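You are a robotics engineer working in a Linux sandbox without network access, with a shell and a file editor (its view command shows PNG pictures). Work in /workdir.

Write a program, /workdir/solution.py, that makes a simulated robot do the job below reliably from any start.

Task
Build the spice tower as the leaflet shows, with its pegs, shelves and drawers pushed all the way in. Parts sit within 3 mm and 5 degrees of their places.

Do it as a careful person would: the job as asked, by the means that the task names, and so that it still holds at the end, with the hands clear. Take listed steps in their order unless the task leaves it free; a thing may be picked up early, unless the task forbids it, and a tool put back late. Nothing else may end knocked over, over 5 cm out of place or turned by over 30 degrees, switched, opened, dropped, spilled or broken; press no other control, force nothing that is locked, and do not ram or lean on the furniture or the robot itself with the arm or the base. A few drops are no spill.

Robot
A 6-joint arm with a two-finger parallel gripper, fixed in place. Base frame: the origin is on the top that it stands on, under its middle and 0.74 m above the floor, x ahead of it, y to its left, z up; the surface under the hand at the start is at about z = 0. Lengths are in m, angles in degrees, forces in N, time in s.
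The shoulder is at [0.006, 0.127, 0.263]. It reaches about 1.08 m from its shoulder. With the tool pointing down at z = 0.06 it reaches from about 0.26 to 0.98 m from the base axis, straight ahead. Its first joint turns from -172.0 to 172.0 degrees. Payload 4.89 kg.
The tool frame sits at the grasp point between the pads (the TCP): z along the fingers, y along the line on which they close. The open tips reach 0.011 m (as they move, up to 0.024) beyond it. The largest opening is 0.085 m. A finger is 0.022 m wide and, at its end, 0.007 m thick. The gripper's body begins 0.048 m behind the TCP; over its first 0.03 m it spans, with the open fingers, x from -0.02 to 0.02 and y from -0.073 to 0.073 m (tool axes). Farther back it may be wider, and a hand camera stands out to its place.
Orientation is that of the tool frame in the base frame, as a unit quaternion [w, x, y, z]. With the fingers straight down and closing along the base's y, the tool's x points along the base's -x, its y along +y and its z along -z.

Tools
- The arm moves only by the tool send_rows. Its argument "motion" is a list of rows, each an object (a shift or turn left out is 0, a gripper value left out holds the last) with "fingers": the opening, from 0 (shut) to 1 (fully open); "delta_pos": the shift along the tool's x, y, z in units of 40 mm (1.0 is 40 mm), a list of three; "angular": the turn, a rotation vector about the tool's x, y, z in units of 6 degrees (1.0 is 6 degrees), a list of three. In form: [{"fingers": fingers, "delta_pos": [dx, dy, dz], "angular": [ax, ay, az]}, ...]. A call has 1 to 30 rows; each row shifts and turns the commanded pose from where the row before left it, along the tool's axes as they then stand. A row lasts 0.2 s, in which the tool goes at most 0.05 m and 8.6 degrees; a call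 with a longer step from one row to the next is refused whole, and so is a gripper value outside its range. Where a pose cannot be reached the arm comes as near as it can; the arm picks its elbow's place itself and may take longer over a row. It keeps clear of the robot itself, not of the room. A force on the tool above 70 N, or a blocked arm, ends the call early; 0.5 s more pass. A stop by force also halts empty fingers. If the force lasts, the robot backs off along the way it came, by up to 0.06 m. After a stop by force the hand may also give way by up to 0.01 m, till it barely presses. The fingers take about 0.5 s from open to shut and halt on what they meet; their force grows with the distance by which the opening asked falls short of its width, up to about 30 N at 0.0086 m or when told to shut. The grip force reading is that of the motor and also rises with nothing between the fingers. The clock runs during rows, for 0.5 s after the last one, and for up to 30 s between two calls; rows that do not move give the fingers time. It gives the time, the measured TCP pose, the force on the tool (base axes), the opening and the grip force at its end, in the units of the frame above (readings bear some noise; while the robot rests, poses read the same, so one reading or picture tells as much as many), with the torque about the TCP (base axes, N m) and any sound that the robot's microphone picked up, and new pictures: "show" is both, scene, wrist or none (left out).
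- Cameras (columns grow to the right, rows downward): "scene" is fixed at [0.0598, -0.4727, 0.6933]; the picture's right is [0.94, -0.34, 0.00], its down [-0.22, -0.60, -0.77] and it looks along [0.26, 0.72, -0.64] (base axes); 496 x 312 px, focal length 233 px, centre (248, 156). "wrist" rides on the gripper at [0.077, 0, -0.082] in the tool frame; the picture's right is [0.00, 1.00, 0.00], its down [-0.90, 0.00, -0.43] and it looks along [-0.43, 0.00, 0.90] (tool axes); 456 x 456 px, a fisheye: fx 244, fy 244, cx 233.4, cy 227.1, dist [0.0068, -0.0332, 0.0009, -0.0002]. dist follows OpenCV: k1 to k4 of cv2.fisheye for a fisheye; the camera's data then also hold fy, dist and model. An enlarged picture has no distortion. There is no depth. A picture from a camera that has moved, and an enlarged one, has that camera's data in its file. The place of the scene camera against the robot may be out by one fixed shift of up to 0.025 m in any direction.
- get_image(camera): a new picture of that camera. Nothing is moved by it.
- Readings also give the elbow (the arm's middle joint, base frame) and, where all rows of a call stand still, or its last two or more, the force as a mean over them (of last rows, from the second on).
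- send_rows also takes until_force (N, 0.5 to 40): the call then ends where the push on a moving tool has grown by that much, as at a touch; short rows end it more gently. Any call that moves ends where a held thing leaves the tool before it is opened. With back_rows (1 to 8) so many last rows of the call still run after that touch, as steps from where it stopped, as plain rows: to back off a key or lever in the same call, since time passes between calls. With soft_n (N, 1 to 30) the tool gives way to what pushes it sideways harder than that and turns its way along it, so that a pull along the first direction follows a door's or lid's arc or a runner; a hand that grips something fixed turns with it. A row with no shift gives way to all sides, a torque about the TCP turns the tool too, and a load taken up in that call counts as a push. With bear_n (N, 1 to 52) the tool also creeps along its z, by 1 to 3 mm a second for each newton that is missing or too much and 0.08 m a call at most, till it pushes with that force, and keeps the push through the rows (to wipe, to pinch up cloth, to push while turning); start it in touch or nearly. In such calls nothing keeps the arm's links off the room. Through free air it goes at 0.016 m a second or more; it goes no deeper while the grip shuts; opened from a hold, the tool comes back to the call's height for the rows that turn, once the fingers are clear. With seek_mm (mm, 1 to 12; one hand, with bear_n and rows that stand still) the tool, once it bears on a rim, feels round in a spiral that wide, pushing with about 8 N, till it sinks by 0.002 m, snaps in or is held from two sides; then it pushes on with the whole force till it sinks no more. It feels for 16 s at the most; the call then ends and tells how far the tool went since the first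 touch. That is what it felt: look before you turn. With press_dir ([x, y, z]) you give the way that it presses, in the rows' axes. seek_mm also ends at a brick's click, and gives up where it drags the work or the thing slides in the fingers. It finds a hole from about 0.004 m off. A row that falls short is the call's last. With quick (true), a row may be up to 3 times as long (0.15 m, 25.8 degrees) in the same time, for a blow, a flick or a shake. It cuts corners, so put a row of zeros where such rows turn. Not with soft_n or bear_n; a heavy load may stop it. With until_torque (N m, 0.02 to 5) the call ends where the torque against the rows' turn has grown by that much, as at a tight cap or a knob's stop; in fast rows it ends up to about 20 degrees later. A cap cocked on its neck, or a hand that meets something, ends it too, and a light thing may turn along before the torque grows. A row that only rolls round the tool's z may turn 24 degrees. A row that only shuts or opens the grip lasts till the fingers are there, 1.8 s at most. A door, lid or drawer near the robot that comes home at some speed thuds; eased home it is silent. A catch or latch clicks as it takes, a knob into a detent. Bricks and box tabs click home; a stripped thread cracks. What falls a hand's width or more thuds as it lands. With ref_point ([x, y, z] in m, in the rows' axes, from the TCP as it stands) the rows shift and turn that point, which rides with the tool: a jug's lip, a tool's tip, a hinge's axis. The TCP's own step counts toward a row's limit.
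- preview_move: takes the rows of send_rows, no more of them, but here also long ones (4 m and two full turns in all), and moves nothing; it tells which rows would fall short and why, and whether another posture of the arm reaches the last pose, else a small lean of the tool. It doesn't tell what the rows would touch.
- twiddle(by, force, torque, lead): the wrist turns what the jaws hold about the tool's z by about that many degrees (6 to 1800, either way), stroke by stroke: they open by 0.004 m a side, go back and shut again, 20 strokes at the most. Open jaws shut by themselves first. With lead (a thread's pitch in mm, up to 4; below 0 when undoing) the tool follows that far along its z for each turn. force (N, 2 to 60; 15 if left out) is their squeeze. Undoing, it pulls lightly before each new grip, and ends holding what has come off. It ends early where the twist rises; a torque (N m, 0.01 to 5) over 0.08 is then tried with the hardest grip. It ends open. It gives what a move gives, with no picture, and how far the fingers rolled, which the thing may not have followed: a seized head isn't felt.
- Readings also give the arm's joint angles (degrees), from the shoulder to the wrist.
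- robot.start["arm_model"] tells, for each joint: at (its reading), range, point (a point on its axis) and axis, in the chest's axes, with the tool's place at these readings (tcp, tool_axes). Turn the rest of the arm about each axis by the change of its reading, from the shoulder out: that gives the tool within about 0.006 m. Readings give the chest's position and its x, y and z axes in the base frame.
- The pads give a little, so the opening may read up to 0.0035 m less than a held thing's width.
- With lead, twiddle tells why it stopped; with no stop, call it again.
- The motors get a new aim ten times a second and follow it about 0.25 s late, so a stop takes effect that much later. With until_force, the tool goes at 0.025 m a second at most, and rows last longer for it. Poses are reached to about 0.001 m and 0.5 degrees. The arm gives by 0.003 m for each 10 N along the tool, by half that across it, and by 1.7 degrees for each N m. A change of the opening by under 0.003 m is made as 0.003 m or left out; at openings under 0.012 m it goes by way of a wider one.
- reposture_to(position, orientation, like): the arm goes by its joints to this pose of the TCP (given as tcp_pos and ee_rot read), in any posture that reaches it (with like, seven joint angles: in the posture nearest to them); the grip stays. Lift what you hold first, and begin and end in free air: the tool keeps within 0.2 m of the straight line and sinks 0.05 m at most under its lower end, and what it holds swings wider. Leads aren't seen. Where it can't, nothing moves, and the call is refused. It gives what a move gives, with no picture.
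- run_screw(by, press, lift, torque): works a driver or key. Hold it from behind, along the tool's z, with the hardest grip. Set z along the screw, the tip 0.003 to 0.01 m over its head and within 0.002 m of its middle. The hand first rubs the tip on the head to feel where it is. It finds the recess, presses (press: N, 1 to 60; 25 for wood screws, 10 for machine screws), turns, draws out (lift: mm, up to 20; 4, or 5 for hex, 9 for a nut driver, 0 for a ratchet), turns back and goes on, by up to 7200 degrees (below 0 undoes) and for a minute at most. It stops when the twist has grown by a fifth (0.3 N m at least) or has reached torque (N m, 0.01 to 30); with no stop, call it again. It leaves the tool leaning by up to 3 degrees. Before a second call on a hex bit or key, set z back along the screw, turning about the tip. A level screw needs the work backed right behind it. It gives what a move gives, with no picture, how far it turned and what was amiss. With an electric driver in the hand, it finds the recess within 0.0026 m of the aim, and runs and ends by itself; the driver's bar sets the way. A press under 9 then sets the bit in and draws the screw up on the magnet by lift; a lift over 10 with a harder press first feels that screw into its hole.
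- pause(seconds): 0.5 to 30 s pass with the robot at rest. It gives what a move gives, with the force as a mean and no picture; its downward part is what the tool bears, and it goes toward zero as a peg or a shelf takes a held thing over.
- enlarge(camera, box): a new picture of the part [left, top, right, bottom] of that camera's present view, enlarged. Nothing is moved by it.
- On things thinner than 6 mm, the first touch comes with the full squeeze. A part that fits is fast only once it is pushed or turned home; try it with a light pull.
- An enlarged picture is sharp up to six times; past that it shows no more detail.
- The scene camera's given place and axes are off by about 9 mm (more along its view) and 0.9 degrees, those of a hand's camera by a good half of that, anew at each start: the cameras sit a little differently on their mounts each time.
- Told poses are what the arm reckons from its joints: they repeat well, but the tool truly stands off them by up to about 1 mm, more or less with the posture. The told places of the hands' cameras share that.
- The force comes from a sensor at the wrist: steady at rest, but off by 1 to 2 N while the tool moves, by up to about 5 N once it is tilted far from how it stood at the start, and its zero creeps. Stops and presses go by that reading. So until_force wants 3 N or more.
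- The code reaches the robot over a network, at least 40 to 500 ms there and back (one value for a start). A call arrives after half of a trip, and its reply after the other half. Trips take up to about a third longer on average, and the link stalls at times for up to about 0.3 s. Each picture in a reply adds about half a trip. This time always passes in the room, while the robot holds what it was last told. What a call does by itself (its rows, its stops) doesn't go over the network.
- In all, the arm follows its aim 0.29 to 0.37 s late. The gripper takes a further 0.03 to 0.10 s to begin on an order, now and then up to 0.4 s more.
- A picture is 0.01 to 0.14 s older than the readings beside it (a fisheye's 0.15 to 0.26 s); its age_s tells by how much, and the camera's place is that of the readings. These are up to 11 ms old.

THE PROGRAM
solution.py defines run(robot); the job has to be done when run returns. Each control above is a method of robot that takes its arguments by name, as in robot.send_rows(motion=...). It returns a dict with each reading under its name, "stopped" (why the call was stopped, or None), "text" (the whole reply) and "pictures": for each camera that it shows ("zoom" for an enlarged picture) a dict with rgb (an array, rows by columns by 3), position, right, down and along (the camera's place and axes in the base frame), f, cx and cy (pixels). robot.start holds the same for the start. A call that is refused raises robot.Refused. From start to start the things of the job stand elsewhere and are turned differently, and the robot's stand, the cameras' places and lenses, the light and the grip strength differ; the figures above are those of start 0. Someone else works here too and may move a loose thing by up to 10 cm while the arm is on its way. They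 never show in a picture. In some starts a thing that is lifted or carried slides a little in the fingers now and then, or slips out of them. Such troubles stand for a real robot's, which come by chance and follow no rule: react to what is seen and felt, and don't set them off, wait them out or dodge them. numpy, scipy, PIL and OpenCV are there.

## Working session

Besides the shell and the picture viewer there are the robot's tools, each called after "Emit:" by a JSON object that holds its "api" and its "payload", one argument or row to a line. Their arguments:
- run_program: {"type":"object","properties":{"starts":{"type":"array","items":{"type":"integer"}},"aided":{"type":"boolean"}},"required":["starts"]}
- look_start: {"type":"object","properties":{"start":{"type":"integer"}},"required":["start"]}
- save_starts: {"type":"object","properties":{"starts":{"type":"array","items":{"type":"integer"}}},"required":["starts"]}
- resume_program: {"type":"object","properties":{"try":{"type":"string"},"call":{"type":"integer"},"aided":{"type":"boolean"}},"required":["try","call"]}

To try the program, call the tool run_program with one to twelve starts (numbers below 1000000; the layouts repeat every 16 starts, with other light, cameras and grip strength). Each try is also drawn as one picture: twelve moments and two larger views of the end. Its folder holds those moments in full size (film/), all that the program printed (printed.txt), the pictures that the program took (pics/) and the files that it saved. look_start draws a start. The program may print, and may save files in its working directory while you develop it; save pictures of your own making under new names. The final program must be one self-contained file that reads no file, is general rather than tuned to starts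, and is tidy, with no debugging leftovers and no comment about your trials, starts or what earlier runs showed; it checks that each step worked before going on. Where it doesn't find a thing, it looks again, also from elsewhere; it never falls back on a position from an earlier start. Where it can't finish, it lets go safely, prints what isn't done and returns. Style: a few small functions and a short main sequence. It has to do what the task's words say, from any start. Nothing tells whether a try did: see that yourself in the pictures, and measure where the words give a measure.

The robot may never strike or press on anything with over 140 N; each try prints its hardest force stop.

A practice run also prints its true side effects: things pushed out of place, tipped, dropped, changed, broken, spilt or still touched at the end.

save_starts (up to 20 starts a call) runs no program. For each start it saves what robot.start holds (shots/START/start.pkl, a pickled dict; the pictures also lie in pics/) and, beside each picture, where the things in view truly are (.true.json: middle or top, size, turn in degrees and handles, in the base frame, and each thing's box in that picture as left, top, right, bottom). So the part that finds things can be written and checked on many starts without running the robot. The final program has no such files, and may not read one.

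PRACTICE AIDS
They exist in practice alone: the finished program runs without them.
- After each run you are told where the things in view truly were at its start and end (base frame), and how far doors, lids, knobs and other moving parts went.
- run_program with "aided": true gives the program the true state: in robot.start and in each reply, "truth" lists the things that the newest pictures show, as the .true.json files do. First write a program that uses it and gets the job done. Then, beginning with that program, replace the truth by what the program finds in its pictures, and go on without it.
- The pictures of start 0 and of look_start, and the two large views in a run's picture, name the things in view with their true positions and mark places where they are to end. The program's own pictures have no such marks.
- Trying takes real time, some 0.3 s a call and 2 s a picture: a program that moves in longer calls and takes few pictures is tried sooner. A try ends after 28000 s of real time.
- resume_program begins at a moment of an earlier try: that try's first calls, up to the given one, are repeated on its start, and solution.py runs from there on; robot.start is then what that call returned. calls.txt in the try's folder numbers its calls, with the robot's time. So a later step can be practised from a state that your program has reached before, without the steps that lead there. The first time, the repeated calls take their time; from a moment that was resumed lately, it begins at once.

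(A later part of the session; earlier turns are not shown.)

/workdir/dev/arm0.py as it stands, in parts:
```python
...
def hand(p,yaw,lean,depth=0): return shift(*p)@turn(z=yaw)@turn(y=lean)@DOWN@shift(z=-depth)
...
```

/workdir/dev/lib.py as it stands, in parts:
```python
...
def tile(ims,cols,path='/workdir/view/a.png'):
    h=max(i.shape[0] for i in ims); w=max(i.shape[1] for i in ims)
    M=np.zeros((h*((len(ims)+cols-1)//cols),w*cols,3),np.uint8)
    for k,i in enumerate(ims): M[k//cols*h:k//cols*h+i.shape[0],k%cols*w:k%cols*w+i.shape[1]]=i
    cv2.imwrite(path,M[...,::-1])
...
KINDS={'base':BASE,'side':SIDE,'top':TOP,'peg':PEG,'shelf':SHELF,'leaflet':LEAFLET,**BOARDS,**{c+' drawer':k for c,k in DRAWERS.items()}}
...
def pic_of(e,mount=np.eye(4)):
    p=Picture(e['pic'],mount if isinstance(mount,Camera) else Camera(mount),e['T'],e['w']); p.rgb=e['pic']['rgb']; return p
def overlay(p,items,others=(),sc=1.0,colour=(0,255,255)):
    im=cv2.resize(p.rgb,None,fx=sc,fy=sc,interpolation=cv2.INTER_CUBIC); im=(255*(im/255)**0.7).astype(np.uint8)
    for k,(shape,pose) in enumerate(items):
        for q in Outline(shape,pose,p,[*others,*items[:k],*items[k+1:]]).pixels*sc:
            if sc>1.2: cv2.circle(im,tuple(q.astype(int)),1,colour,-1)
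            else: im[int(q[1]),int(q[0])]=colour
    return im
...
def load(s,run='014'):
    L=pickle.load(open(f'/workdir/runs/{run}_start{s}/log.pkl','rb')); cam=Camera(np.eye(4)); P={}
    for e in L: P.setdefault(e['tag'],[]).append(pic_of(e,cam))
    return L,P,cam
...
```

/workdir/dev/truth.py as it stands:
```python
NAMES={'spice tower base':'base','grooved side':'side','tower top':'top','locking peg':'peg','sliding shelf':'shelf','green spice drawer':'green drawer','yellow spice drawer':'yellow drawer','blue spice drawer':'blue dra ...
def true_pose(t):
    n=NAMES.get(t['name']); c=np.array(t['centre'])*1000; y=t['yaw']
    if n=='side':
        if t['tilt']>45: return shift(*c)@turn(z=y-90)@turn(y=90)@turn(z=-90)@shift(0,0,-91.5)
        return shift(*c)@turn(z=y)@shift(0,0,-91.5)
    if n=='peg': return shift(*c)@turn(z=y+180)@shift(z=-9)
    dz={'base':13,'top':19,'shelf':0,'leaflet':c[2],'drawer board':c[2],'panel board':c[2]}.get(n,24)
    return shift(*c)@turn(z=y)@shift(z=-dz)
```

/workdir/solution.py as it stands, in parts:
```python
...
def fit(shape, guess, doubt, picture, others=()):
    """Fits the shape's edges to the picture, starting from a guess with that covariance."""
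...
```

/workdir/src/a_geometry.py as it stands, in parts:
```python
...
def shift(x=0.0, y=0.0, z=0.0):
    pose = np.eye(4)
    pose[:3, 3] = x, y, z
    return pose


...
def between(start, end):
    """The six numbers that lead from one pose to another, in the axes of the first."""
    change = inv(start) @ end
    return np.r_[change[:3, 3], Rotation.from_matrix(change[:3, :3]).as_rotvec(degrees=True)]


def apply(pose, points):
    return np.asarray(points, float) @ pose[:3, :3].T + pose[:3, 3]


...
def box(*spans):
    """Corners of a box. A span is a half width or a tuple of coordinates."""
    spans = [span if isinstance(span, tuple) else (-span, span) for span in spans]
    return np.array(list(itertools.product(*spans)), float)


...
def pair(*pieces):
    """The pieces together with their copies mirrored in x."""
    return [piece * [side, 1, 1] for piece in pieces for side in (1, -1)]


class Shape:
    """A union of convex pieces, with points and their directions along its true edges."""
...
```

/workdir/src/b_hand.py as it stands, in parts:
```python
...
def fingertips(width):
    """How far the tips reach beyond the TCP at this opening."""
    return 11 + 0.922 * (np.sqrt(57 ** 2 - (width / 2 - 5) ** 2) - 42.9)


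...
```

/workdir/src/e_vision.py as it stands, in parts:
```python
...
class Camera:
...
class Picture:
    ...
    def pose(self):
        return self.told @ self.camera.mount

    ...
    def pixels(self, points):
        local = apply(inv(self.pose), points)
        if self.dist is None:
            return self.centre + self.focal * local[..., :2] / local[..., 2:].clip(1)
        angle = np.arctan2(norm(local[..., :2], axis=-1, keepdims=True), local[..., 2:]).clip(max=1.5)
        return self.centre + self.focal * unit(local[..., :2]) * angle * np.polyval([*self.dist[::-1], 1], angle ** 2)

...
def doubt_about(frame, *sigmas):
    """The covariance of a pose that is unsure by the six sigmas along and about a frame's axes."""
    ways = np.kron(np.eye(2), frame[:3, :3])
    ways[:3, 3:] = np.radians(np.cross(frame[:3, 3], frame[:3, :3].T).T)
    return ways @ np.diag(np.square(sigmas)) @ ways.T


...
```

View /workdir/start0/pics/000_scene.png

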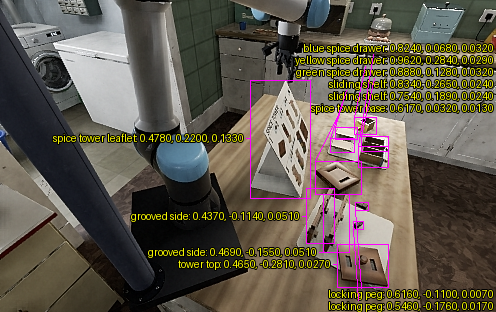

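```bash
cd /workdir && cat > dev/w1.py <<'E'
exec(open('/workdir/dev/lib.py').read())
s=int(sys.argv[1]); L=pickle.load(open(f'runs/013_start{s}/log.pkl','rb'))
for i,e in enumerate(L): print(i,e['tag'],'z' if 'dist' not in e['pic'] else 'f',e['load'],round(e['w'],1),end=' | ')
E
python3 dev/w1.py 4; echo; python3 dev/w1.py 14; echo; cat runs/013_start4/printed.txt | head -80
```

```text
0 confirm base f None 58.0 | 1 confirm base z None 58.0 | 2 hold base z base 53.6 | 3 confirm side f None 22.0 | 4 confirm side z None 22.0 | 5 tower f side 12.0 | 6 hold side z side 12.0 | 7 tower f side 12.0 | 8 hold side z side 12.0 | 9 in f side 12.0 | 10 after side f None 22.0 | 11 confirm side f None 22.0 | 12 confirm side z None 22.0 | 13 tower f side 12.0 | 14 hold side z side 12.0 | 15 tower f side 12.0 | 16 hold side z side 12.0 | 17 in f side 12.0 | 18 after side f None 22.0 | 19 confirm top f None 42.0 | 20 confirm top z None 42.0 | 21 tower f top 21.6 | 22 hold top z top 21.6 | 23 tower f top 21.6 | 24 hold top z top 21.6 | 25 in f top 21.6 | 26 after top f None 42.4 | 27 confirm peg f None 26.5 | 28 confirm peg z None 26.5 | 29 tower f peg 14.0 | 30 hold peg z peg 14.0 | 31 tower f peg 14.0 | 32 hold peg z peg 14.0 | 33 in f peg 14.0 | 34 after peg f None 25.6 | 35 confirm peg f None 25.6 | 36 confirm peg z None 25.6 | 37 tower f peg 14.0 | 38 hold peg z peg 14.0 | 39 tower f peg 14.0 | 40 hold peg z peg 14.0 | 41 in f peg 14.0 | 42 after peg f None 25.6 | 43 confirm shelf f None 79.9 | 44 confirm shelf z None 79.9 | 45 tower f shelf 68.0 | 46 hold shelf z shelf 68.0 | 47 tower f shelf 68.0 | 48 hold shelf z shelf 68.0 | 49 in f shelf 68.0 | 50 prepush f None 25.6 | 51 pushed f None 25.6 | 52 after shelf f None 25.6 | 53 confirm shelf f None 80.8 | 54 confirm shelf z None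 80.8 | 55 tower f shelf 68.0 | 56 hold shelf z shelf 68.0 | 57 tower f shelf 68.0 | 58 hold shelf z shelf 68.0 | 59 in f shelf 68.0 | 60 prepush f None 26.5 | 61 pushed f None 26.5 | 62 after shelf f None 26.5 | 63 confirm green drawer f None 76.0 | 64 confirm green drawer z None 76.0 | 65 hold green drawer z green drawer 68.0 | 66 confirm green drawer f None 76.0 | 67 confirm green drawer z None 76.0 | 68 confirm green drawer f None 76.0 | 69 confirm green drawer z None 76.0 | 70 tower f green drawer 68.0 | 71 hold green drawer z green drawer 68.0 | 72 tower f green drawer 68.0 | 73 hold green drawer z green drawer 68.0 | 74 in f green drawer 68.0 | 75 prepush f None 25.6 | 76 pushed f None 25.6 | 77 after green drawer f None 25.6 | 78 confirm yellow drawer f None 76.9 | 79 confirm yellow drawer z None 76.9 | 80 hold yellow drawer z yellow drawer 68.0 | 81 confirm yellow drawer f None 76.0 | 82 confirm yellow drawer z None 76.0 | 83 confirm yellow drawer f None 76.0 | 84 confirm yellow drawer z None 76.0 | 85 tower f yellow drawer 68.0 | 86 hold yellow drawer z yellow drawer 68.0 | 87 tower f yellow drawer 68.0 | 88 hold yellow drawer z yellow drawer 68.0 | 89 in f yellow drawer 68.0 | 90 prepush f None 26.0 | 91 pushed f None 26.0 | 92 after yellow drawer f None 26.0 | 93 confirm blue drawer f None 76.0 | 94 confirm blue drawer z None 76.0 | 95 tower f blue drawer 68.0 | 96 hold blue drawer z blue drawer 68.0 | 97 tower f blue drawer 68.0 | 98 hold blue drawer z blue drawer 68.0 | 99 in f blue drawer 68.0 | 100 prepush f None 26.5 | 101 pushed f None 26.5 | 102 after blue drawer f None 26.5 | 
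0 confirm leaflet f None 36.5 | 1 confirm leaflet z None 36.5 | 2 hold leaflet z leaflet 2.7 | 3 confirm base f None 58.0 | 4 confirm base z None 58.0 | 5 confirm base f None 60.5 | 6 confirm base z None 60.5 | 7 confirm base f None 57.5 | 8 confirm base z None 57.5 | 9 hold base z base 53.5 | 10 confirm side f None 22.0 | 11 confirm side z None 22.0 | 12 tower f side 12.0 | 13 hold side z side 12.0 | 14 tower f side 12.0 | 15 hold side z side 12.0 | 16 in f side 12.0 | 17 after side f None 22.5 | 18 confirm side f None 22.5 | 19 confirm side z None 22.5 | 20 tower f side 12.0 | 21 hold side z side 12.0 | 22 tower f side 12.0 | 23 hold side z side 12.0 | 24 in f side 12.0 | 25 after side f None 22.5 | 26 confirm top f None 42.5 | 27 confirm top z None 42.5 | 28 tower f top 21.5 | 29 hold top z top 21.5 | 30 tower f top 21.5 | 31 hold top z top 21.5 | 32 in f top 21.5 | 33 after top f None 42.5 | 34 confirm peg f None 60.5 | 35 confirm peg z None 60.5 | 36 confirm peg f None 60.5 | 37 confirm peg z None 60.5 | 38 confirm peg f None 60.5 | 39 confirm peg z None 60.5 | 40 confirm peg f None 60.5 | 41 confirm peg z None 60.5 | 42 after peg f None 60.5 | 43 confirm peg f None 25.5 | 44 confirm peg z None 25.5 | 45 tower f peg 14.0 | 46 hold peg z peg 14.0 | 47 tower f peg 14.0 | 48 hold peg z peg 14.0 | 49 in f peg 14.0 | 50 after peg f None 26.0 | 51 confirm shelf f None 80.0 | 52 confirm shelf z None 80.0 | 53 tower f shelf 68.0 | 54 hold shelf z shelf 68.0 | 55 tower f shelf 68.0 | 56 hold shelf z shelf 68.0 | 57 in f shelf 68.0 | 58 prepush f None 26.5 | 59 pushed f None 26.5 | 60 after shelf f None 26.5 | 61 confirm shelf f None 80.5 | 62 confirm shelf z None 80.5 | 63 tower f shelf 68.0 | 64 hold shelf z shelf 68.0 | 65 tower f shelf 68.0 | 66 hold shelf z shelf 68.0 |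 67 in f shelf 68.0 | 68 prepush f None 26.5 | 69 pushed f None 26.5 | 70 after shelf f None 26.5 | 71 confirm green drawer f None 76.0 | 72 confirm green drawer z None 76.0 | 73 tower f green drawer 68.0 | 74 hold green drawer z green drawer 68.0 | 75 tower f green drawer 68.0 | 76 hold green drawer z green drawer 68.0 | 77 in f green drawer 68.0 | 78 prepush f None 26.0 | 79 pushed f None 26.0 | 80 after green drawer f None 26.0 | 81 confirm yellow drawer f None 76.0 | 82 confirm yellow drawer z None 76.0 | 83 hold yellow drawer z yellow drawer 68.5 | 84 confirm yellow drawer f None 76.5 | 85 confirm yellow drawer z None 76.5 | 86 confirm yellow drawer f None 76.0 | 87 confirm yellow drawer z None 76.0 | 88 tower f yellow drawer 68.0 | 89 hold yellow drawer z yellow drawer 68.0 | 90 tower f yellow drawer 68.0 | 91 hold yellow drawer z yellow drawer 68.0 | 92 in f yellow drawer 68.0 | 93 prepush f None 26.0 | 94 pushed f None 26.0 | 95 after yellow drawer f None 26.0 | 96 confirm blue drawer f None 76.0 | 97 confirm blue drawer z None 76.0 | 98 tower f blue drawer 68.0 | 99 hold blue drawer z blue drawer 68.0 | 100 tower f blue drawer 68.0 | 101 hold blue drawer z blue drawer 68.0 | 102 in f blue drawer 68.0 | 103 prepush f None 26.5 | 104 pushed f None 26.5 | 105 after blue drawer f None 26.5 | 
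base [ 464.8 -482.2    0. ] -85.75780720667709
side 24.8
 grip [0]
   in 14 [2.8, -0.1, -0.6]  ;   in 9 [2.5, 0.1, -0.9]  ;   in 5 [3.1, -0.6, -1.1]  ;   in 0 [2.6, -0.3, -0.3]  ;      [('base', [465, -482, 13], -86.0, 0), ('side', [462, -449, 118], 94.0, 0), ('side', [210, -440, 51], 90.0, 90)]
      [('base', [465, -482, 13], -86.0, 0), ('side', [462, -449, 118], 94.0, 0), ('side', [210, -440, 51], 90.0, 90)]
      want [ 462.4 -449.3  117.5]
side 49.2
 grip [6]
   in 14 [-4.9, -4.1, 0.8]  ;   in 9 [-4.6, -3.2, 0.7]  ;   in 5 [-4.2, -3.4, 0.5]  ;   in 0 [-4.0, -3.4, 2.7]  ;      [('base', [465, -482, 13], -86.0, 0), ('side', [462, -449, 118], 94.0, 0), ('side', [468, -515, 118], -86.0, 0)]
      [('base', [465, -482, 13], -86.0, 0), ('side', [462, -449, 118], 94.0, 0), ('side', [468, -515, 118], -86.0, 0)]
      want [ 467.2 -515.1  117.5]
top 79.0
 grip [0]
   in 33 [0.1, -0.1, -0.5]  ;   in 22 [0.2, 0.0, -0.5]  ;   in 11 [-0.3, 0.4, -0.3]  ;   in 0 [0.1, 0.1, -0.7]  ;      [('base', [465, -482, 13], -86.0, 0), ('top', [465, -483, 210], -85.0, 0)]
      [('base', [465, -482, 13], -86.0, 0), ('top', [465, -483, 209], -85.0, 0)]
      want [ 464.8 -482.2  209. ]
peg 108.1
 grip [0]
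   in 20 [-0.5, 1.4, 2.9]  ;   in 13 [-1.0, 1.7, 3.1]  ;   in 7 [0.1, 4.6, 5.5]  ;   in 0 [-0.3, 0.2, -1.8] stopped in row 4: the force on ;      [('base', [465, -482, 13], -86.0, 0), ('peg', [463, -444, 211], 94.0, 0), ('peg', [328, -554, 17], -63.0, 0)]
      [('base', [465, -482, 13], -86.0, 0), ('peg', [462, -442, 209], 93.0, 0), ('peg', [328, -554, 17], -63.0, 0)]
      want [ 462.2 -447.3  208.8]
peg 134.6
 grip [0]
   in 20 [-0.5, -1.0, 2.6]  ;   in 13 [-0.3, -1.3, 2.6]  ;   in 7 [1.1, -1.3, 2.6]  ;   in 0 [1.0, -1.5, 3.2]  ;      [('base', [465, -482, 13], -86.0, 0), ('peg', [461, -434, 209], 94.0, 0), ('peg', [467, -518, 209], -86.0, 0)]
      [('base', [465, -482, 13], -86.0, 0), ('peg', [462, -442, 209], 94.0, 0), ('peg', [468, -524, 209], -87.0, 0)]
      want [ 467.4 -517.1  208.8]
shelf 176.8
 grip [1]
   in 81 [-2.5, -0.1, 0.6]  ;   in 62 [1.3, 0.7, -0.7]  ;   in 44 [1.1, 0.8, -0.2]  ;   in 25 [1.3, 0.3, -0.4]  ;      [('base', [465, -482, 13], -86.0, 0), ('shelf', [432, -485, 80], -87.0, 0), ('shelf', [768, -368, 24], 3.0, 0)]
      [('base', [465, -482, 13], -86.0, 0), ('shelf', [432, -485, 79], -87.0, 0), ('shelf', [768, -368, 24], 3.0, 0), ('green drawer', [721, -507, 32], 3.0, 0), ('yellow drawer', [885, -484, 28], 77.0, 7), ('blue drawer', [633, -512, 32], 3.0, 0)]
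   push 15 [2.1, 0.2, 0.3]  ;   push 5 [2.5, 0.2, 0.1]  ;   push 1 [2.2, 0.1, -0.2]  ;   push -2 [2.3, 0.1, 0.0]  ;      [('base', [465, -482, 13], -86.0, 0), ('top', [466, -482, 209], -86.0, 0)]
      [('base', [465, -482, 13], -86.0, 0), ('shelf', [459, -482, 79], -86.0, 0), ('shelf', [768, -368, 24], 3.0, 0)]
      want [ 459.8 -482.6   79.5]
shelf 219.4
 grip [1]
   in 81 [1.4, 0.5, -0.2]  ;   in 60 [-0.8, 0.4, 0.7]  ;   in 38 [-0.1, 0.5, 0.6]  ;   in 17 [0.6, 0.8, 0.5]  ;      [('base', [473, -482, 29], -86.0, 19), ('shelf', [495, -480, 95], -86.0, 23), ('shelf', [438, -486, 149], -88.0, 18)]
      [('base', [466, -482, 13], -86.0, 0), ('shelf', [453, -484, 79], -85.0, 0), ('shelf', [318, -444, 12], -141.0, 180), ('green drawer', [721, -507, 32], 3.0, 0), ('yellow drawer', [885, -484, 28], 77.0, 7), ('blue drawer', [633, -512, 32], 3.0, 0)]
   push 15 [2.6, 0.5, 0.0]  ;   push 5 [2.5, 0.6, 0.1]  ;   push 1 [2.3, 0.5, 0.0]  ;   push -2 [2.6, 0.8, -0.2]  ;      [('base', [466, -482, 13], -86.0, 0), ('top', [466, -483, 209], -86.0, 0)]
      [('base', [466, -482, 13], -86.0, 0), ('shelf', [453, -484, 79], -85.0, 0), ('shelf', [318, -444, 12], -141.0, 180)]
      want [ 459.8 -482.6  137.5]
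green drawer 264.7
 regrip [2] [ 265. -535.    8.] 29.999999999999996
  moved green drawer [-2.2  0.1  0.   0.   0.  -1. ]
 grip [0]
   in 80 [1.8, 0.6, -0.9]  ;   in 58 [1.8, 0.8, -1.0]  ;   in 36 [1.5, 0.4, -0.5]  ;   in 14 [1.5, 0.8, -0.1]  ;      [('base', [466, -482, 13], -86.0, 0), ('green drawer', [436, -484, 50], -86.0, 0)]
      [('base', [466, -482, 13], -86.0, 0), ('shelf', [453, -484, 79], -85.0, 0), ('shelf', [318, -444, 12], -141.0, 180), ('green drawer', [436, -484, 50], -86.0, 0), ('yellow drawer', [885, -484, 28], 77.0, 7), ('blue drawer', [633, -512, 32], 3.0, 0)]
   push 15 [1.9, 0.8, 0.0]  ;   push 5 [1.9, 0.4, -0.1]  ;   push 1 [2.0, 0.6, 0.0]  ;   push -2 [1.5, 0.6, 0.0]  ;      [('base', [466, -482, 13], -86.0, 0), ('top', [466, -483, 209], -86.0, 0)]
      [('base', [466, -482, 13], -86.0, 0), ('green drawer', [449, -483, 50], -85.0, 0)]
      want [ 451.6 -483.2   51.5]
yellow drawer 342.0
 regrip [8] [ 265. -535.    8.] 29.999999999999996
  moved yellow drawer [-1.9 -1.2  0.   0.   0.   0. ]
 grip [0]
   in 80 [2.0, 0.8, -0.8]  ;   in 58 [1.8, 0.5, -1.2]  ;   in 36 [1.4, 0.4, 0.0]  ;   in 14 [1.2, 0.5, 0.4]  ;      [('base', [466, -482, 13], -86.0, 0), ('yellow drawer', [437, -484, 107], -85.0, 0)]
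      [('base', [466, -482, 13], -86.0, 0), ('shelf', [454, -483, 79], -85.0, 0), ('shelf', [318, -444, 12], -141.0, 180), ('green drawer', [449, -483, 50], -85.0, 0), ('yellow drawer', [437, -484, 107], -85.0, 0), ('blue drawer', [633, -512, 32], 3.0, 0)]
   push 15 [2.2, 0.8, 0.0]  ;   push 5 [2.2, 0.2, -0.1]  ;   push 1 [2.3, 0.6, -0.3]  ;   push -2 [1.9, 1.0, -0.3]  ;      [('base', [466, -482, 13], -86.0, 0), ('top', [466, -483, 209], -86.0, 0)]
      [('base', [466, -482, 13], -86.0, 0), ('yellow drawer', [451, -483, 107], -86.0, 0)]
      want [ 451.6 -483.2  108.5]
blue drawer 419.1
 grip [1]
   in 80 [1.4, 0.5, -1.1]  ;   in 58 [1.6, 0.9, -1.0]  ;   in 36 [1.3, 1.1, -1.3]  ;   in 14 [1.4, 1.2, -0.9]  ;      [('base', [466, -482, 13], -86.0, 0), ('blue drawer', [440, -484, 167], -85.0, 0)]
      [('base', [466, -482, 13], -86.0, 0), ('shelf', [454, -483, 79], -85.0, 0), ('shelf', [318, -444, 12], -141.0, 180), ('green drawer', [449, -483, 50], -85.0, 0), ('yellow drawer', [451, -483, 107], -86.0, 0), ('blue drawer', [439, -484, 153], -85.0, 3)]
   push 15 [2.3, 0.6, -0.2]  ;   push 5 [2.0, 0.7, 0.0]  ;   push 1 [0.1, 0.7, 0.0]  ;   push -2 [-0.1, 0.6, 0.4]  ;      [('base', [466, -482, 13], -86.0, 0), ('top', [468, -482, 209], -86.0, 1)]
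      [('base', [466, -482, 13], -86.0, 0), ('blue drawer', [450, -484, 153], -86.0, 3)]
      want [ 451.6 -483.2  166.5]
```

```bash
cd /workdir && cat > dev/w2.py <<'E'
exec(open('/workdir/dev/lib.py').read())
s=int(sys.argv[1]); L=pickle.load(open(f'runs/013_start{s}/log.pkl','rb'))
tile([(255*(L[int(i)]['pic']['rgb']/255)**0.8).astype(np.uint8) for i in sys.argv[2:]],4)
E
python3 dev/w2.py 4 5 6 7 8 21 22 23 24 29 30 31 32
```

```text
(no output)
```

View /workdir/view/a.png

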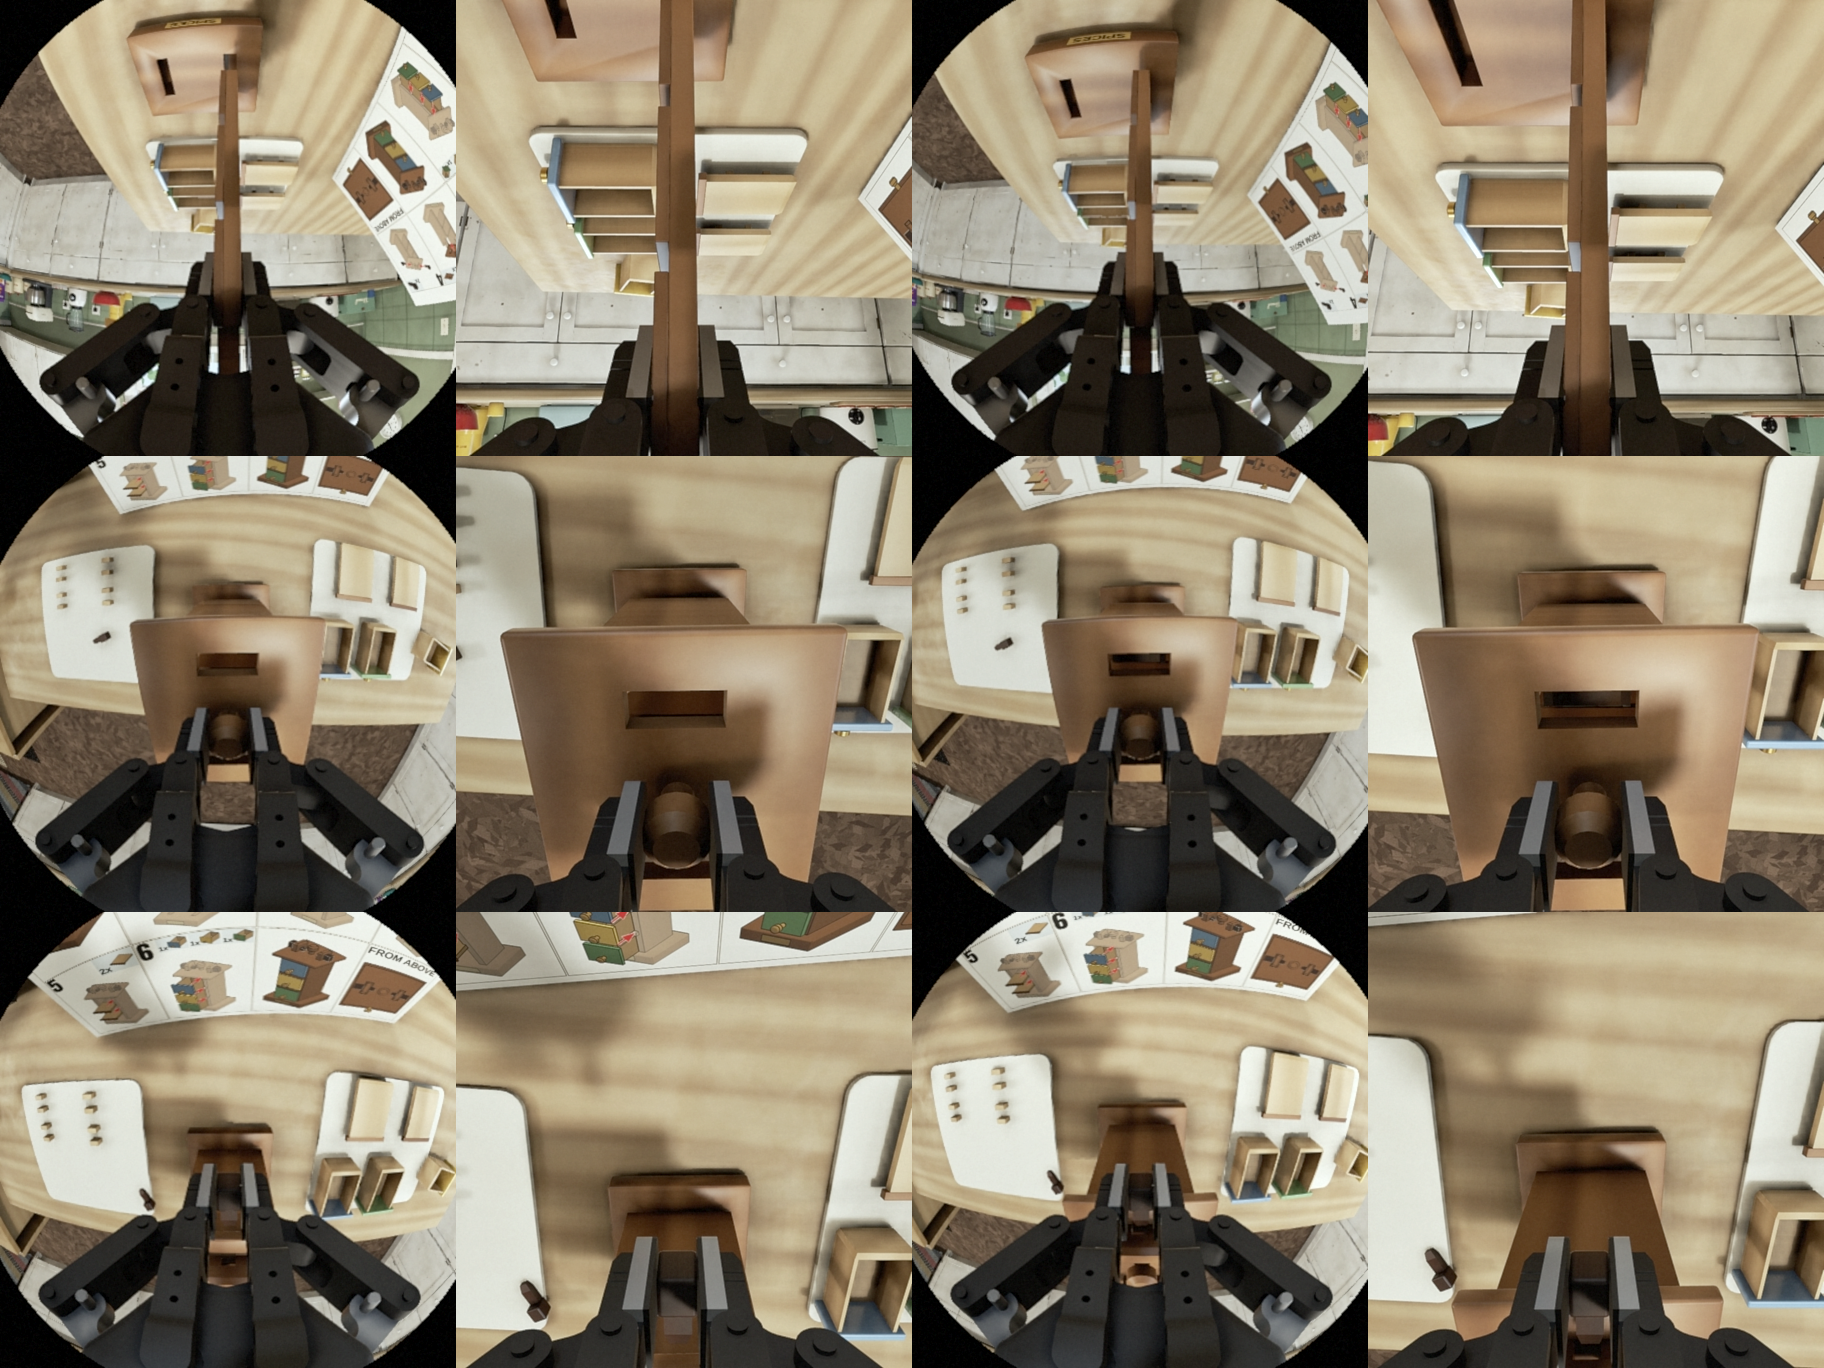

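```bash
cd /workdir && python3 dev/w2.py 4 55 56 57 58 59 50 51 52 70 71 72 73
```

```text
(no output)
```

View /workdir/view/a.png

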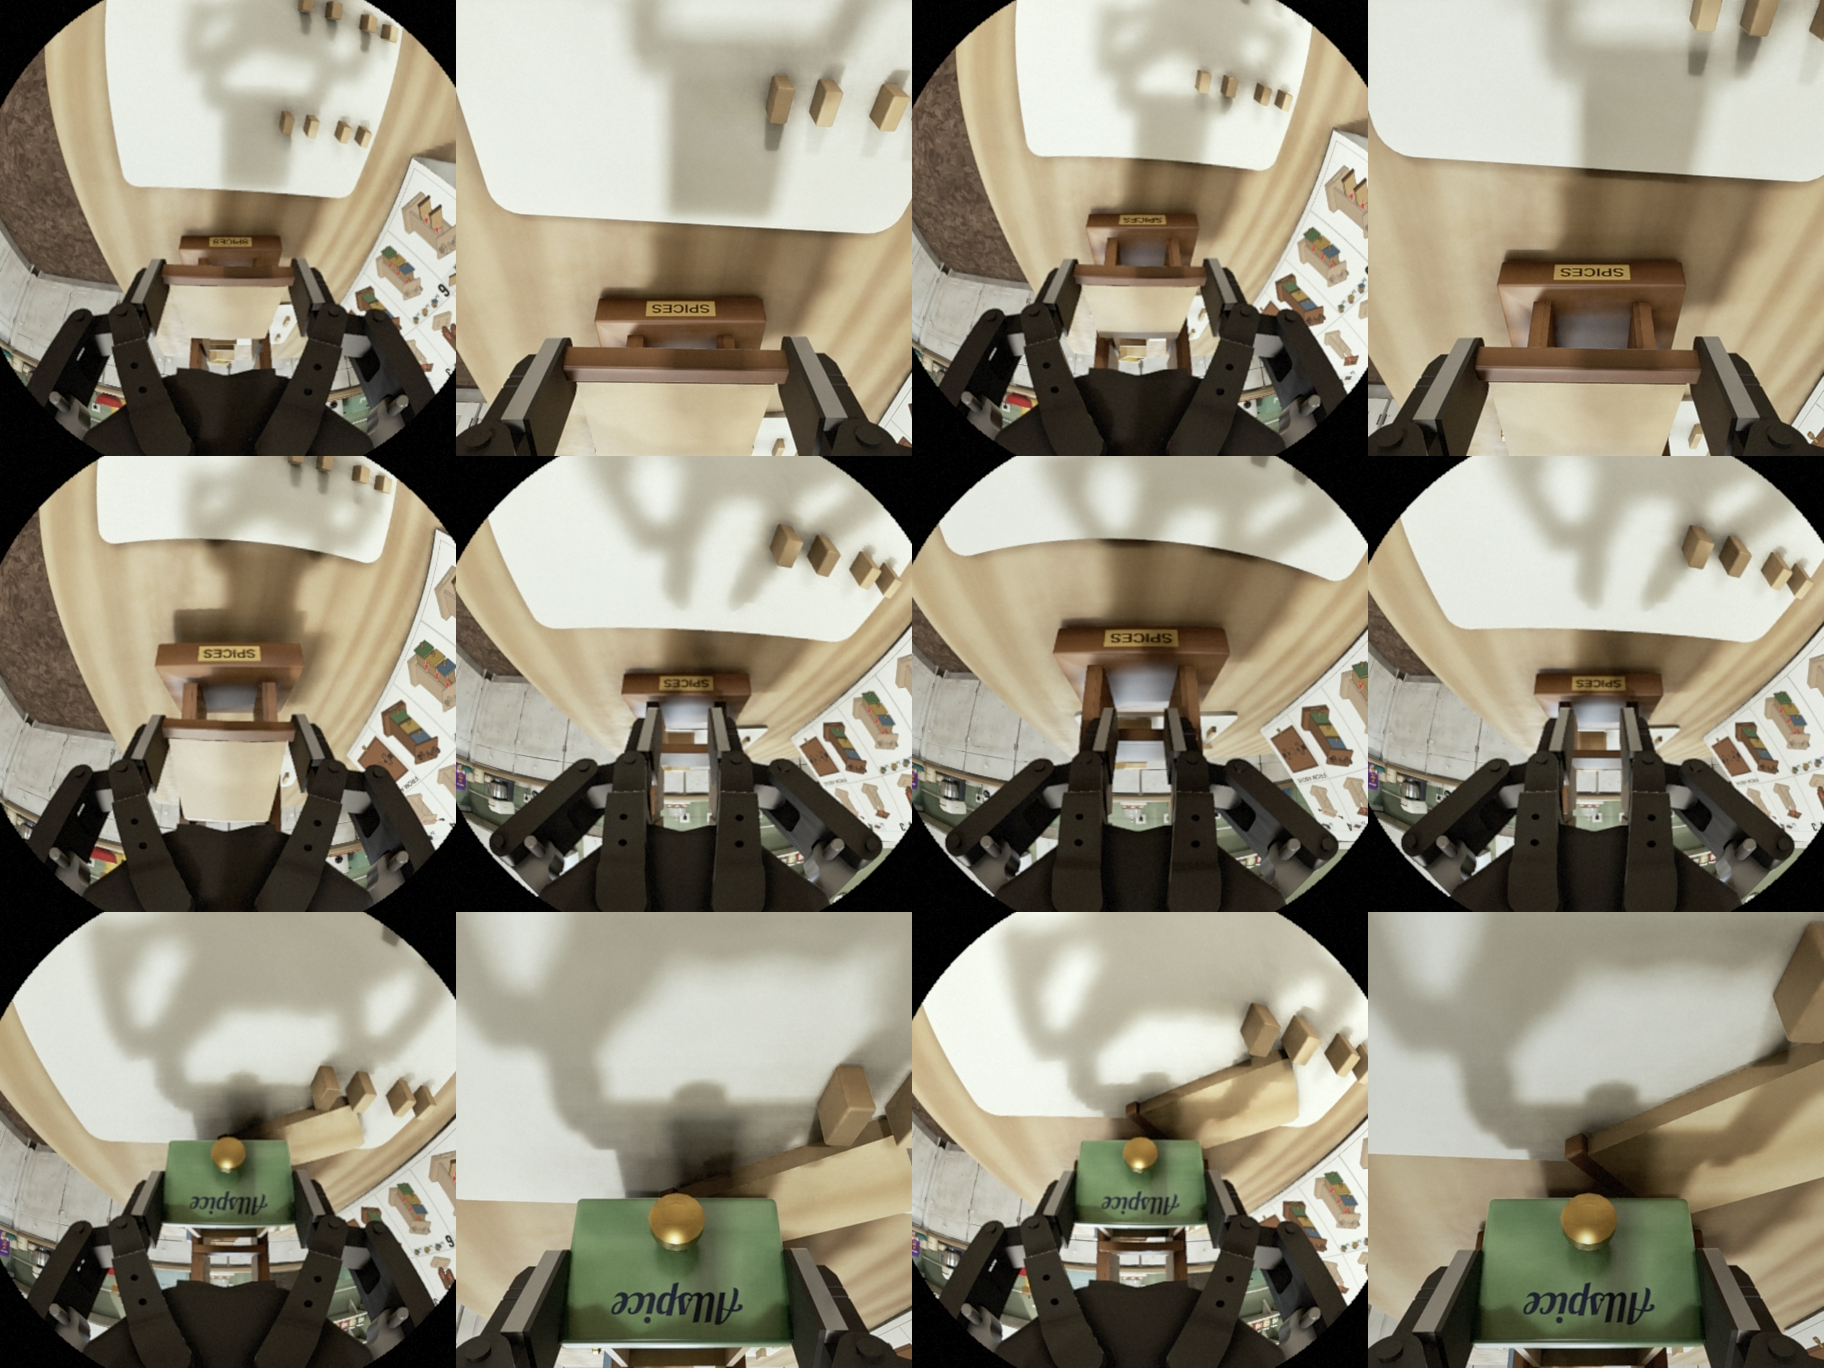

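```bash
cd /workdir && cat > dev/w3.py <<'E'
exec(open('/workdir/dev/lib.py').read())
s=int(sys.argv[1]); L=pickle.load(open(f'runs/013_start{s}/log.pkl','rb')); mount=pickle.load(open('dev/mounts.pkl','rb'))[f's{s}']
cam=Camera(mount,ARM_SIGMAS); ims=[]
print(L[6]['truth'][0])
for i,e in enumerate(L):
    if e['load'] and e['tag'].split()[0] in('hold','tower') and e['load']!='leaflet':
        k=KINDS[e['load']]; p=pic_of(e,cam); guess=e['T']@e['hold']
        tip=shift(z=fingertips(e['w'])-8)
        m=fit(k.shape,guess,doubt_about(inv(e['hold'])@tip,3,0.7,3,1,5,2),p)
        d=between(e['T']@tip,m.pose@inv(e['hold'])@tip)
        tr=[t for t in e['truth'] if NAMES.get(t['name'])==e['load']]
        t=min(tr,key=lambda t:norm(np.array(t['centre'])*1000-guess[:3,3])) if tr else None
        print(i,e['tag'][:4],e['load'][:6],f'{m.support:.2f} {m.seen:.2f}',d.round(1),'| mid err',t and (apply(m.pose,k.shape.middle)-np.array(t['centre'])*1000).round(1),'nominal',t and (apply(guess,k.shape.middle)-np.array(t['centre'])*1000).round(1),'tilt',t and t['tilt'],round(np.degrees(np.arccos(m.pose[2,2])),1))
        if str(i) in sys.argv[2:]: ims.append(overlay(p,[(k.shape,m.pose)]))
if ims: tile(ims,4)
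E
python3 dev/w3.py 4 6 22 30 38 46 55 56 71
```

```text
{'name': 'spice tower base', 'centre': [0.465, -0.482, 0.013], 'size': [0.124, 0.116, 0.026], 'yaw': -86.0, 'tilt': 0, 'foot_top_z': [0.0, 0.026]}
2 hold base 0.38 0.31 [-2.3  0.5  0.6 -0.6 -0.5 -0.2] | mid err [2.2 0.6 0.6] nominal [-0.2 -0.2  1.2] tilt 0 0.8
5 towe side 0.47 0.21 [-1.3  0.7  1.8  0.4  1.   0.2] | mid err [ 2.   0.2 -0.2] nominal [ 0.6 -0.4  0.4] tilt 0 1.0
6 hold side 0.56 0.15 [-0.9  0.7  0.3  0.7  0.6  0.6] | mid err [0.9 0.  0.7] nominal [ 0.6 -0.4  0.4] tilt 0 0.7
7 towe side 0.45 0.21 [-1.4  0.6  0.8  0.3  0.7  0.2] | mid err [1.6 0.3 0.7] nominal [ 0.6 -0.2  0.5] tilt 0 0.8
8 hold side 0.56 0.15 [-1.1  0.5  0.2  0.5  0.8  0.4] | mid err [0.9 0.  0.8] nominal [ 0.6 -0.2  0.5] tilt 0 0.9
13 towe side 0.47 0.27 [ 0.1  0.  -1.5 -0.1  0.2 -0.1] | mid err [  7.4 -65.8  57.2] nominal [  5.9 -65.9  56.7] tilt 0 0.3
14 hold side 0.49 0.18 [-0.   0.1 -0.9  0.1  0.6 -0.1] | mid err [  7.2 -65.8  57. ] nominal [  5.9 -65.9  56.7] tilt 0 0.7
15 towe side 0.48 0.27 [-0.1  0.1 -1.6  0.   0.  -0.2] | mid err [0.9 0.2 1.2] nominal [-0.5  0.1  0.5] tilt 0 0.1
16 hold side 0.49 0.18 [-0.1  0.1 -1.   0.1  0.5 -0.1] | mid err [0.8 0.2 0.9] nominal [-0.5  0.1  0.5] tilt 0 0.6
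21 towe top 0.38 0.47 [-2.1  0.8 -0.2 -0.4 -0.4 -0.6] | mid err [ 0.8 -1.9  0.8] nominal [-0.2  0.2  0.6] tilt 0 0.7
22 hold top 0.37 0.46 [-2.   1.  -0.7 -0.3 -0.5 -0.6] | mid err [ 0.9 -0.7  1.3] nominal [-0.2  1.2  0.6] tilt 0 0.7
23 towe top 0.37 0.47 [-2.4  0.6 -0.1 -0.1 -0.4 -0.4] | mid err [ 1.1 -1.5  0.5] nominal [0.3 0.8 0.4] tilt 0 0.5
24 hold top 0.39 0.45 [-2.3  0.7 -0.7 -0.1 -0.6 -0.6] | mid err [ 1.2 -1.5  1.1] nominal [0.3 0.8 0.4] tilt 0 0.8
29 towe peg 0.21 0.33 [-1.8  0.7  0.7  0.   1.6 -0.5] | mid err [ 0.7 -1.9 -0.5] nominal [-0.2 -0.3  0.7] tilt 0 1.5
30 hold peg 0.19 0.34 [-1.4  0.6  0.1 -0.   1.7 -1. ] | mid err [ 0.8 -1.5  0.1] nominal [-0.2 -0.3  0.7] tilt 0 1.6
31 towe peg 0.22 0.34 [-2.   0.6  0.5  0.   2.  -0.5] | mid err [ 1.2 -1.5 -0.2] nominal [0.4 0.4 0.9] tilt 0 1.8
32 hold peg 0.28 0.34 [-1.6  0.6 -0.   0.   1.8 -0.8] | mid err [ 1.3 -1.1  0.4] nominal [0.4 0.4 0.9] tilt 0 1.5
37 towe peg 0.14 0.37 [-0.7 -0.3 -0.4 -0.  -0.3  0.1] | mid err [-0.2  0.2  1. ] nominal [-0.4 -0.6  0.5] tilt 0 0.4
38 hold peg 0.35 0.28 [-2.6 -0.  -1.  -0.   3.1  0.2] | mid err [-0.5  1.9  0.6] nominal [-0.4 -0.6  0.5] tilt 0 3.2
39 towe peg 0.19 0.28 [-2.   0.  -0.2 -0.  -3.4  0. ] | mid err [-0.2  2.2  2.5] nominal [-0.   0.1  1.3] tilt 0 3.4
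40 hold peg 0.34 0.28 [-2.6  0.  -0.9  0.   2.4 -0.2] | mid err [-0.3  2.6  1.4] nominal [-0.   0.1  1.3] tilt 0 2.5
45 towe shelf 0.48 0.49 [-1.4  0.3  0.1 -0.1 -2.8  0.1] | mid err [0.9 0.7 1.7] nominal [-0.4  0.4 -0.6] tilt 2 2.6
46 hold shelf 0.44 0.31 [-1.3  0.3 -0.4 -0.2 -1.4 -0.1] | mid err [0.6 0.9 1.1] nominal [-0.4  0.4 -0.6] tilt 2 1.2
47 towe shelf 0.45 0.49 [-1.4  0.1  0.   0.1 -2.8  0.6] | mid err [0.7 1.  2.4] nominal [-0.6  1.2 -0. ] tilt 2 2.7
48 hold shelf 0.47 0.31 [-1.2  0.2 -0.3 -0.1 -1.4  0.4] | mid err [0.4 1.3 1.6] nominal [-0.6  1.2 -0. ] tilt 2 1.3
55 towe shelf 0.38 0.48 [-1.5 -0.2  0.8  0.1 -1.9  0.8] | mid err [0.9 0.9 2. ] nominal [-0.8  1.5  0.9] tilt 1 1.8
56 hold shelf 0.45 0.32 [-1.4 -0.1  0.3  0.1 -0.8  0.7] | mid err [0.6 1.  1.6] nominal [-0.8  1.5  0.9] tilt 1 0.6
57 towe shelf 0.38 0.47 [-0.5  0.1  0.  -0.2  2.2  0. ] | mid err [-0.7  1.4 -0.3] nominal [-1.   1.2  1.1] tilt 1 2.4
58 hold shelf 0.46 0.32 [-1.5  0.   0.2 -0.1 -0.7  0.7] | mid err [0.5 0.9 0.9] nominal [-1.   1.2  0.1] tilt 1 0.7
65 hold green  0.39 0.22 [-4.  -0.1  0.3  0.2 -3.1  0.9] | mid err [-2.2  4.2  1.2] nominal [-0.6  0.1 -0.4] tilt 0 3.3
70 towe green  0.42 0.32 [-4.2  0.8  2.1  0.  -0.4  0.5] | mid err [4.5 1.1 1. ] nominal [-0.2  0.2 -0. ] tilt 0 0.7
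71 hold green  0.35 0.26 [-4.5  0.9  2.2  0.  -0.8  0.3] | mid err [4.8 1.3 1.2] nominal [-0.2  0.2 -0. ] tilt 0 0.9
72 towe green  0.36 0.31 [-3.8  0.5  2.4  0.   0.   0.7] | mid err [3.8 1.  0.8] nominal [-0.7  0.4  0.6] tilt 0 0.5
73 hold green  0.33 0.26 [-4.1  0.6  2.8  0.  -0.9  0.4] | mid err [4.4 1.1 1.2] nominal [-0.7  0.4  0.6] tilt 0 1.0
80 hold yellow 0.39 0.27 [-2.3 -0.1  2.2  0.3 -7.1 -0.3] | mid err [-2.7  3.7  0.3] nominal [-1.9  2.5 -1.2] tilt 7 7.1
85 towe yellow 0.40 0.30 [-3.3  0.5  2.4 -0.4  0.2 -0.3] | mid err [3.8 0.9 0.6] nominal [-0.1 -0.2  0.8] tilt 0 0.3
86 hold yellow 0.37 0.28 [-3.7  0.6  2.7 -0.3 -0.7 -0.5] | mid err [4.4 1.1 1.1] nominal [-0.1 -0.2  0.8] tilt 0 0.9
87 towe yellow 0.36 0.30 [-3.6  0.4  2.3 -0.2  0.1 -0.4] | mid err [4.2 0.5 0.4] nominal [-0.  -0.4  0.3] tilt 0 0.2
88 hold yellow 0.35 0.27 [-3.8  0.6  2.3 -0.3 -0.8 -0.5] | mid err [4.4 0.8 1. ] nominal [-0.  -0.4  0.3] tilt 0 1.0
95 towe blue d 0.33 0.36 [-5.2  0.8  0.2 -0.2  0.1 -0.4] | mid err [4.4 1.2 0.6] nominal [-0.3 -0.3 -1.3] tilt 0 0.2
96 hold blue d 0.33 0.20 [-5.3  0.8  0.1 -0.2  0.1 -0.1] | mid err [4.4 1.  0.8] nominal [-0.3 -0.3 -1.3] tilt 0 0.2
97 towe blue d 0.32 0.36 [-5.5  0.8  0.5 -0.1  0.  -0.4] | mid err [4.9 1.5 0.7] nominal [-0.1  0.1 -1.2] tilt 0 0.2
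98 hold blue d 0.32 0.20 [-5.4  0.8  0.1 -0.2 -0.4 -0.1] | mid err [4.8 1.4 1.2] nominal [-0.1  0.1 -1.2] tilt 0 0.6
```

View /workdir/view/a.png

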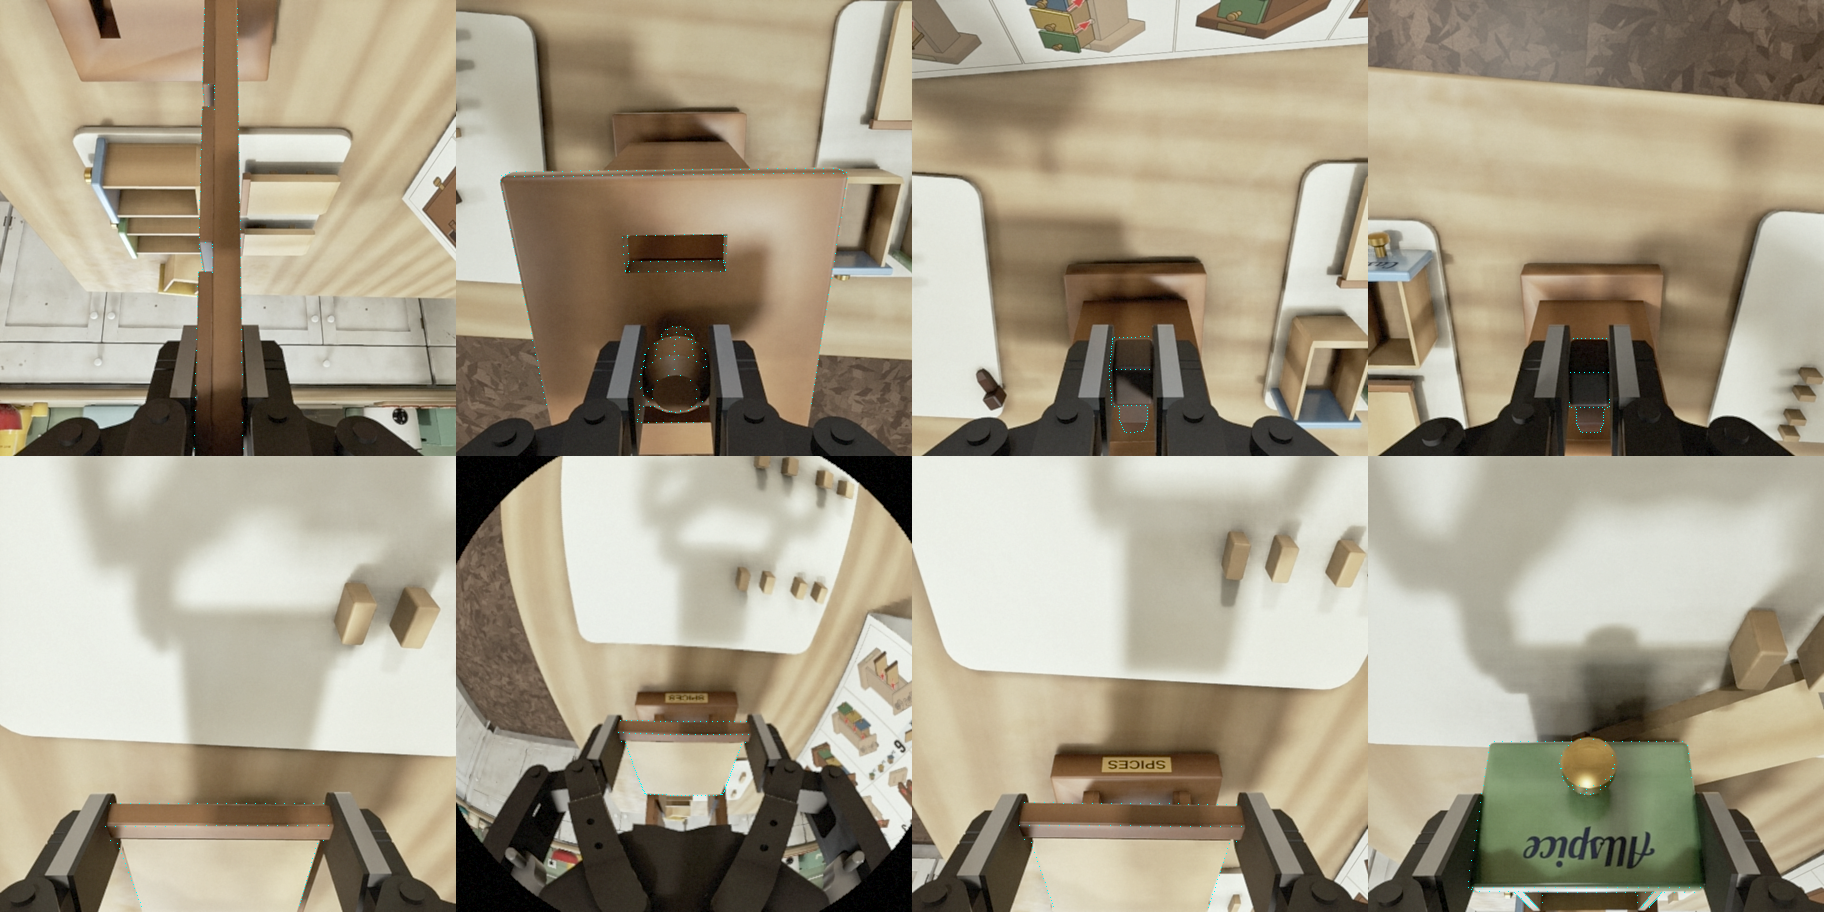

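```bash
cd /workdir && cat > dev/w4.py <<'E'
exec(open('/workdir/dev/lib.py').read())
L=pickle.load(open(f'runs/013_start4/log.pkl','rb')); mount=pickle.load(open('dev/mounts.pkl','rb'))['s4']; cam=Camera(mount,ARM_SIGMAS)
print(between(shift(),mount))
ims=[]
for i in (6,22,56,71):
    e=L[i]; p=pic_of(e,cam); w=e['w']; tip=fingertips(w)
    sh=Shape([q[:,[1,0,2]] for q in pair(box((w/2,w/2+7),11,(tip-37.5,tip)))],1.5)
    p.hand=(Shape([box(1,1,(-300,-299))],5),p.hand[1])
    im=overlay(p,[(sh,e['T'])],sc=3); c=p.pixels(apply(e['T'],[[11,-w/2,tip-15]]))[0]*3
    x,y=int(np.clip(c[0]-225,0,456*3-450)),int(np.clip(c[1]-225,0,456*3-450)); ims.append(im[y:y+450,x:x+450])
tile(ims,4)
E
python3 dev/w4.py
```

```text
[ 3.17  3.88 -9.41 -0.19 -0.02  0.1 ]
```

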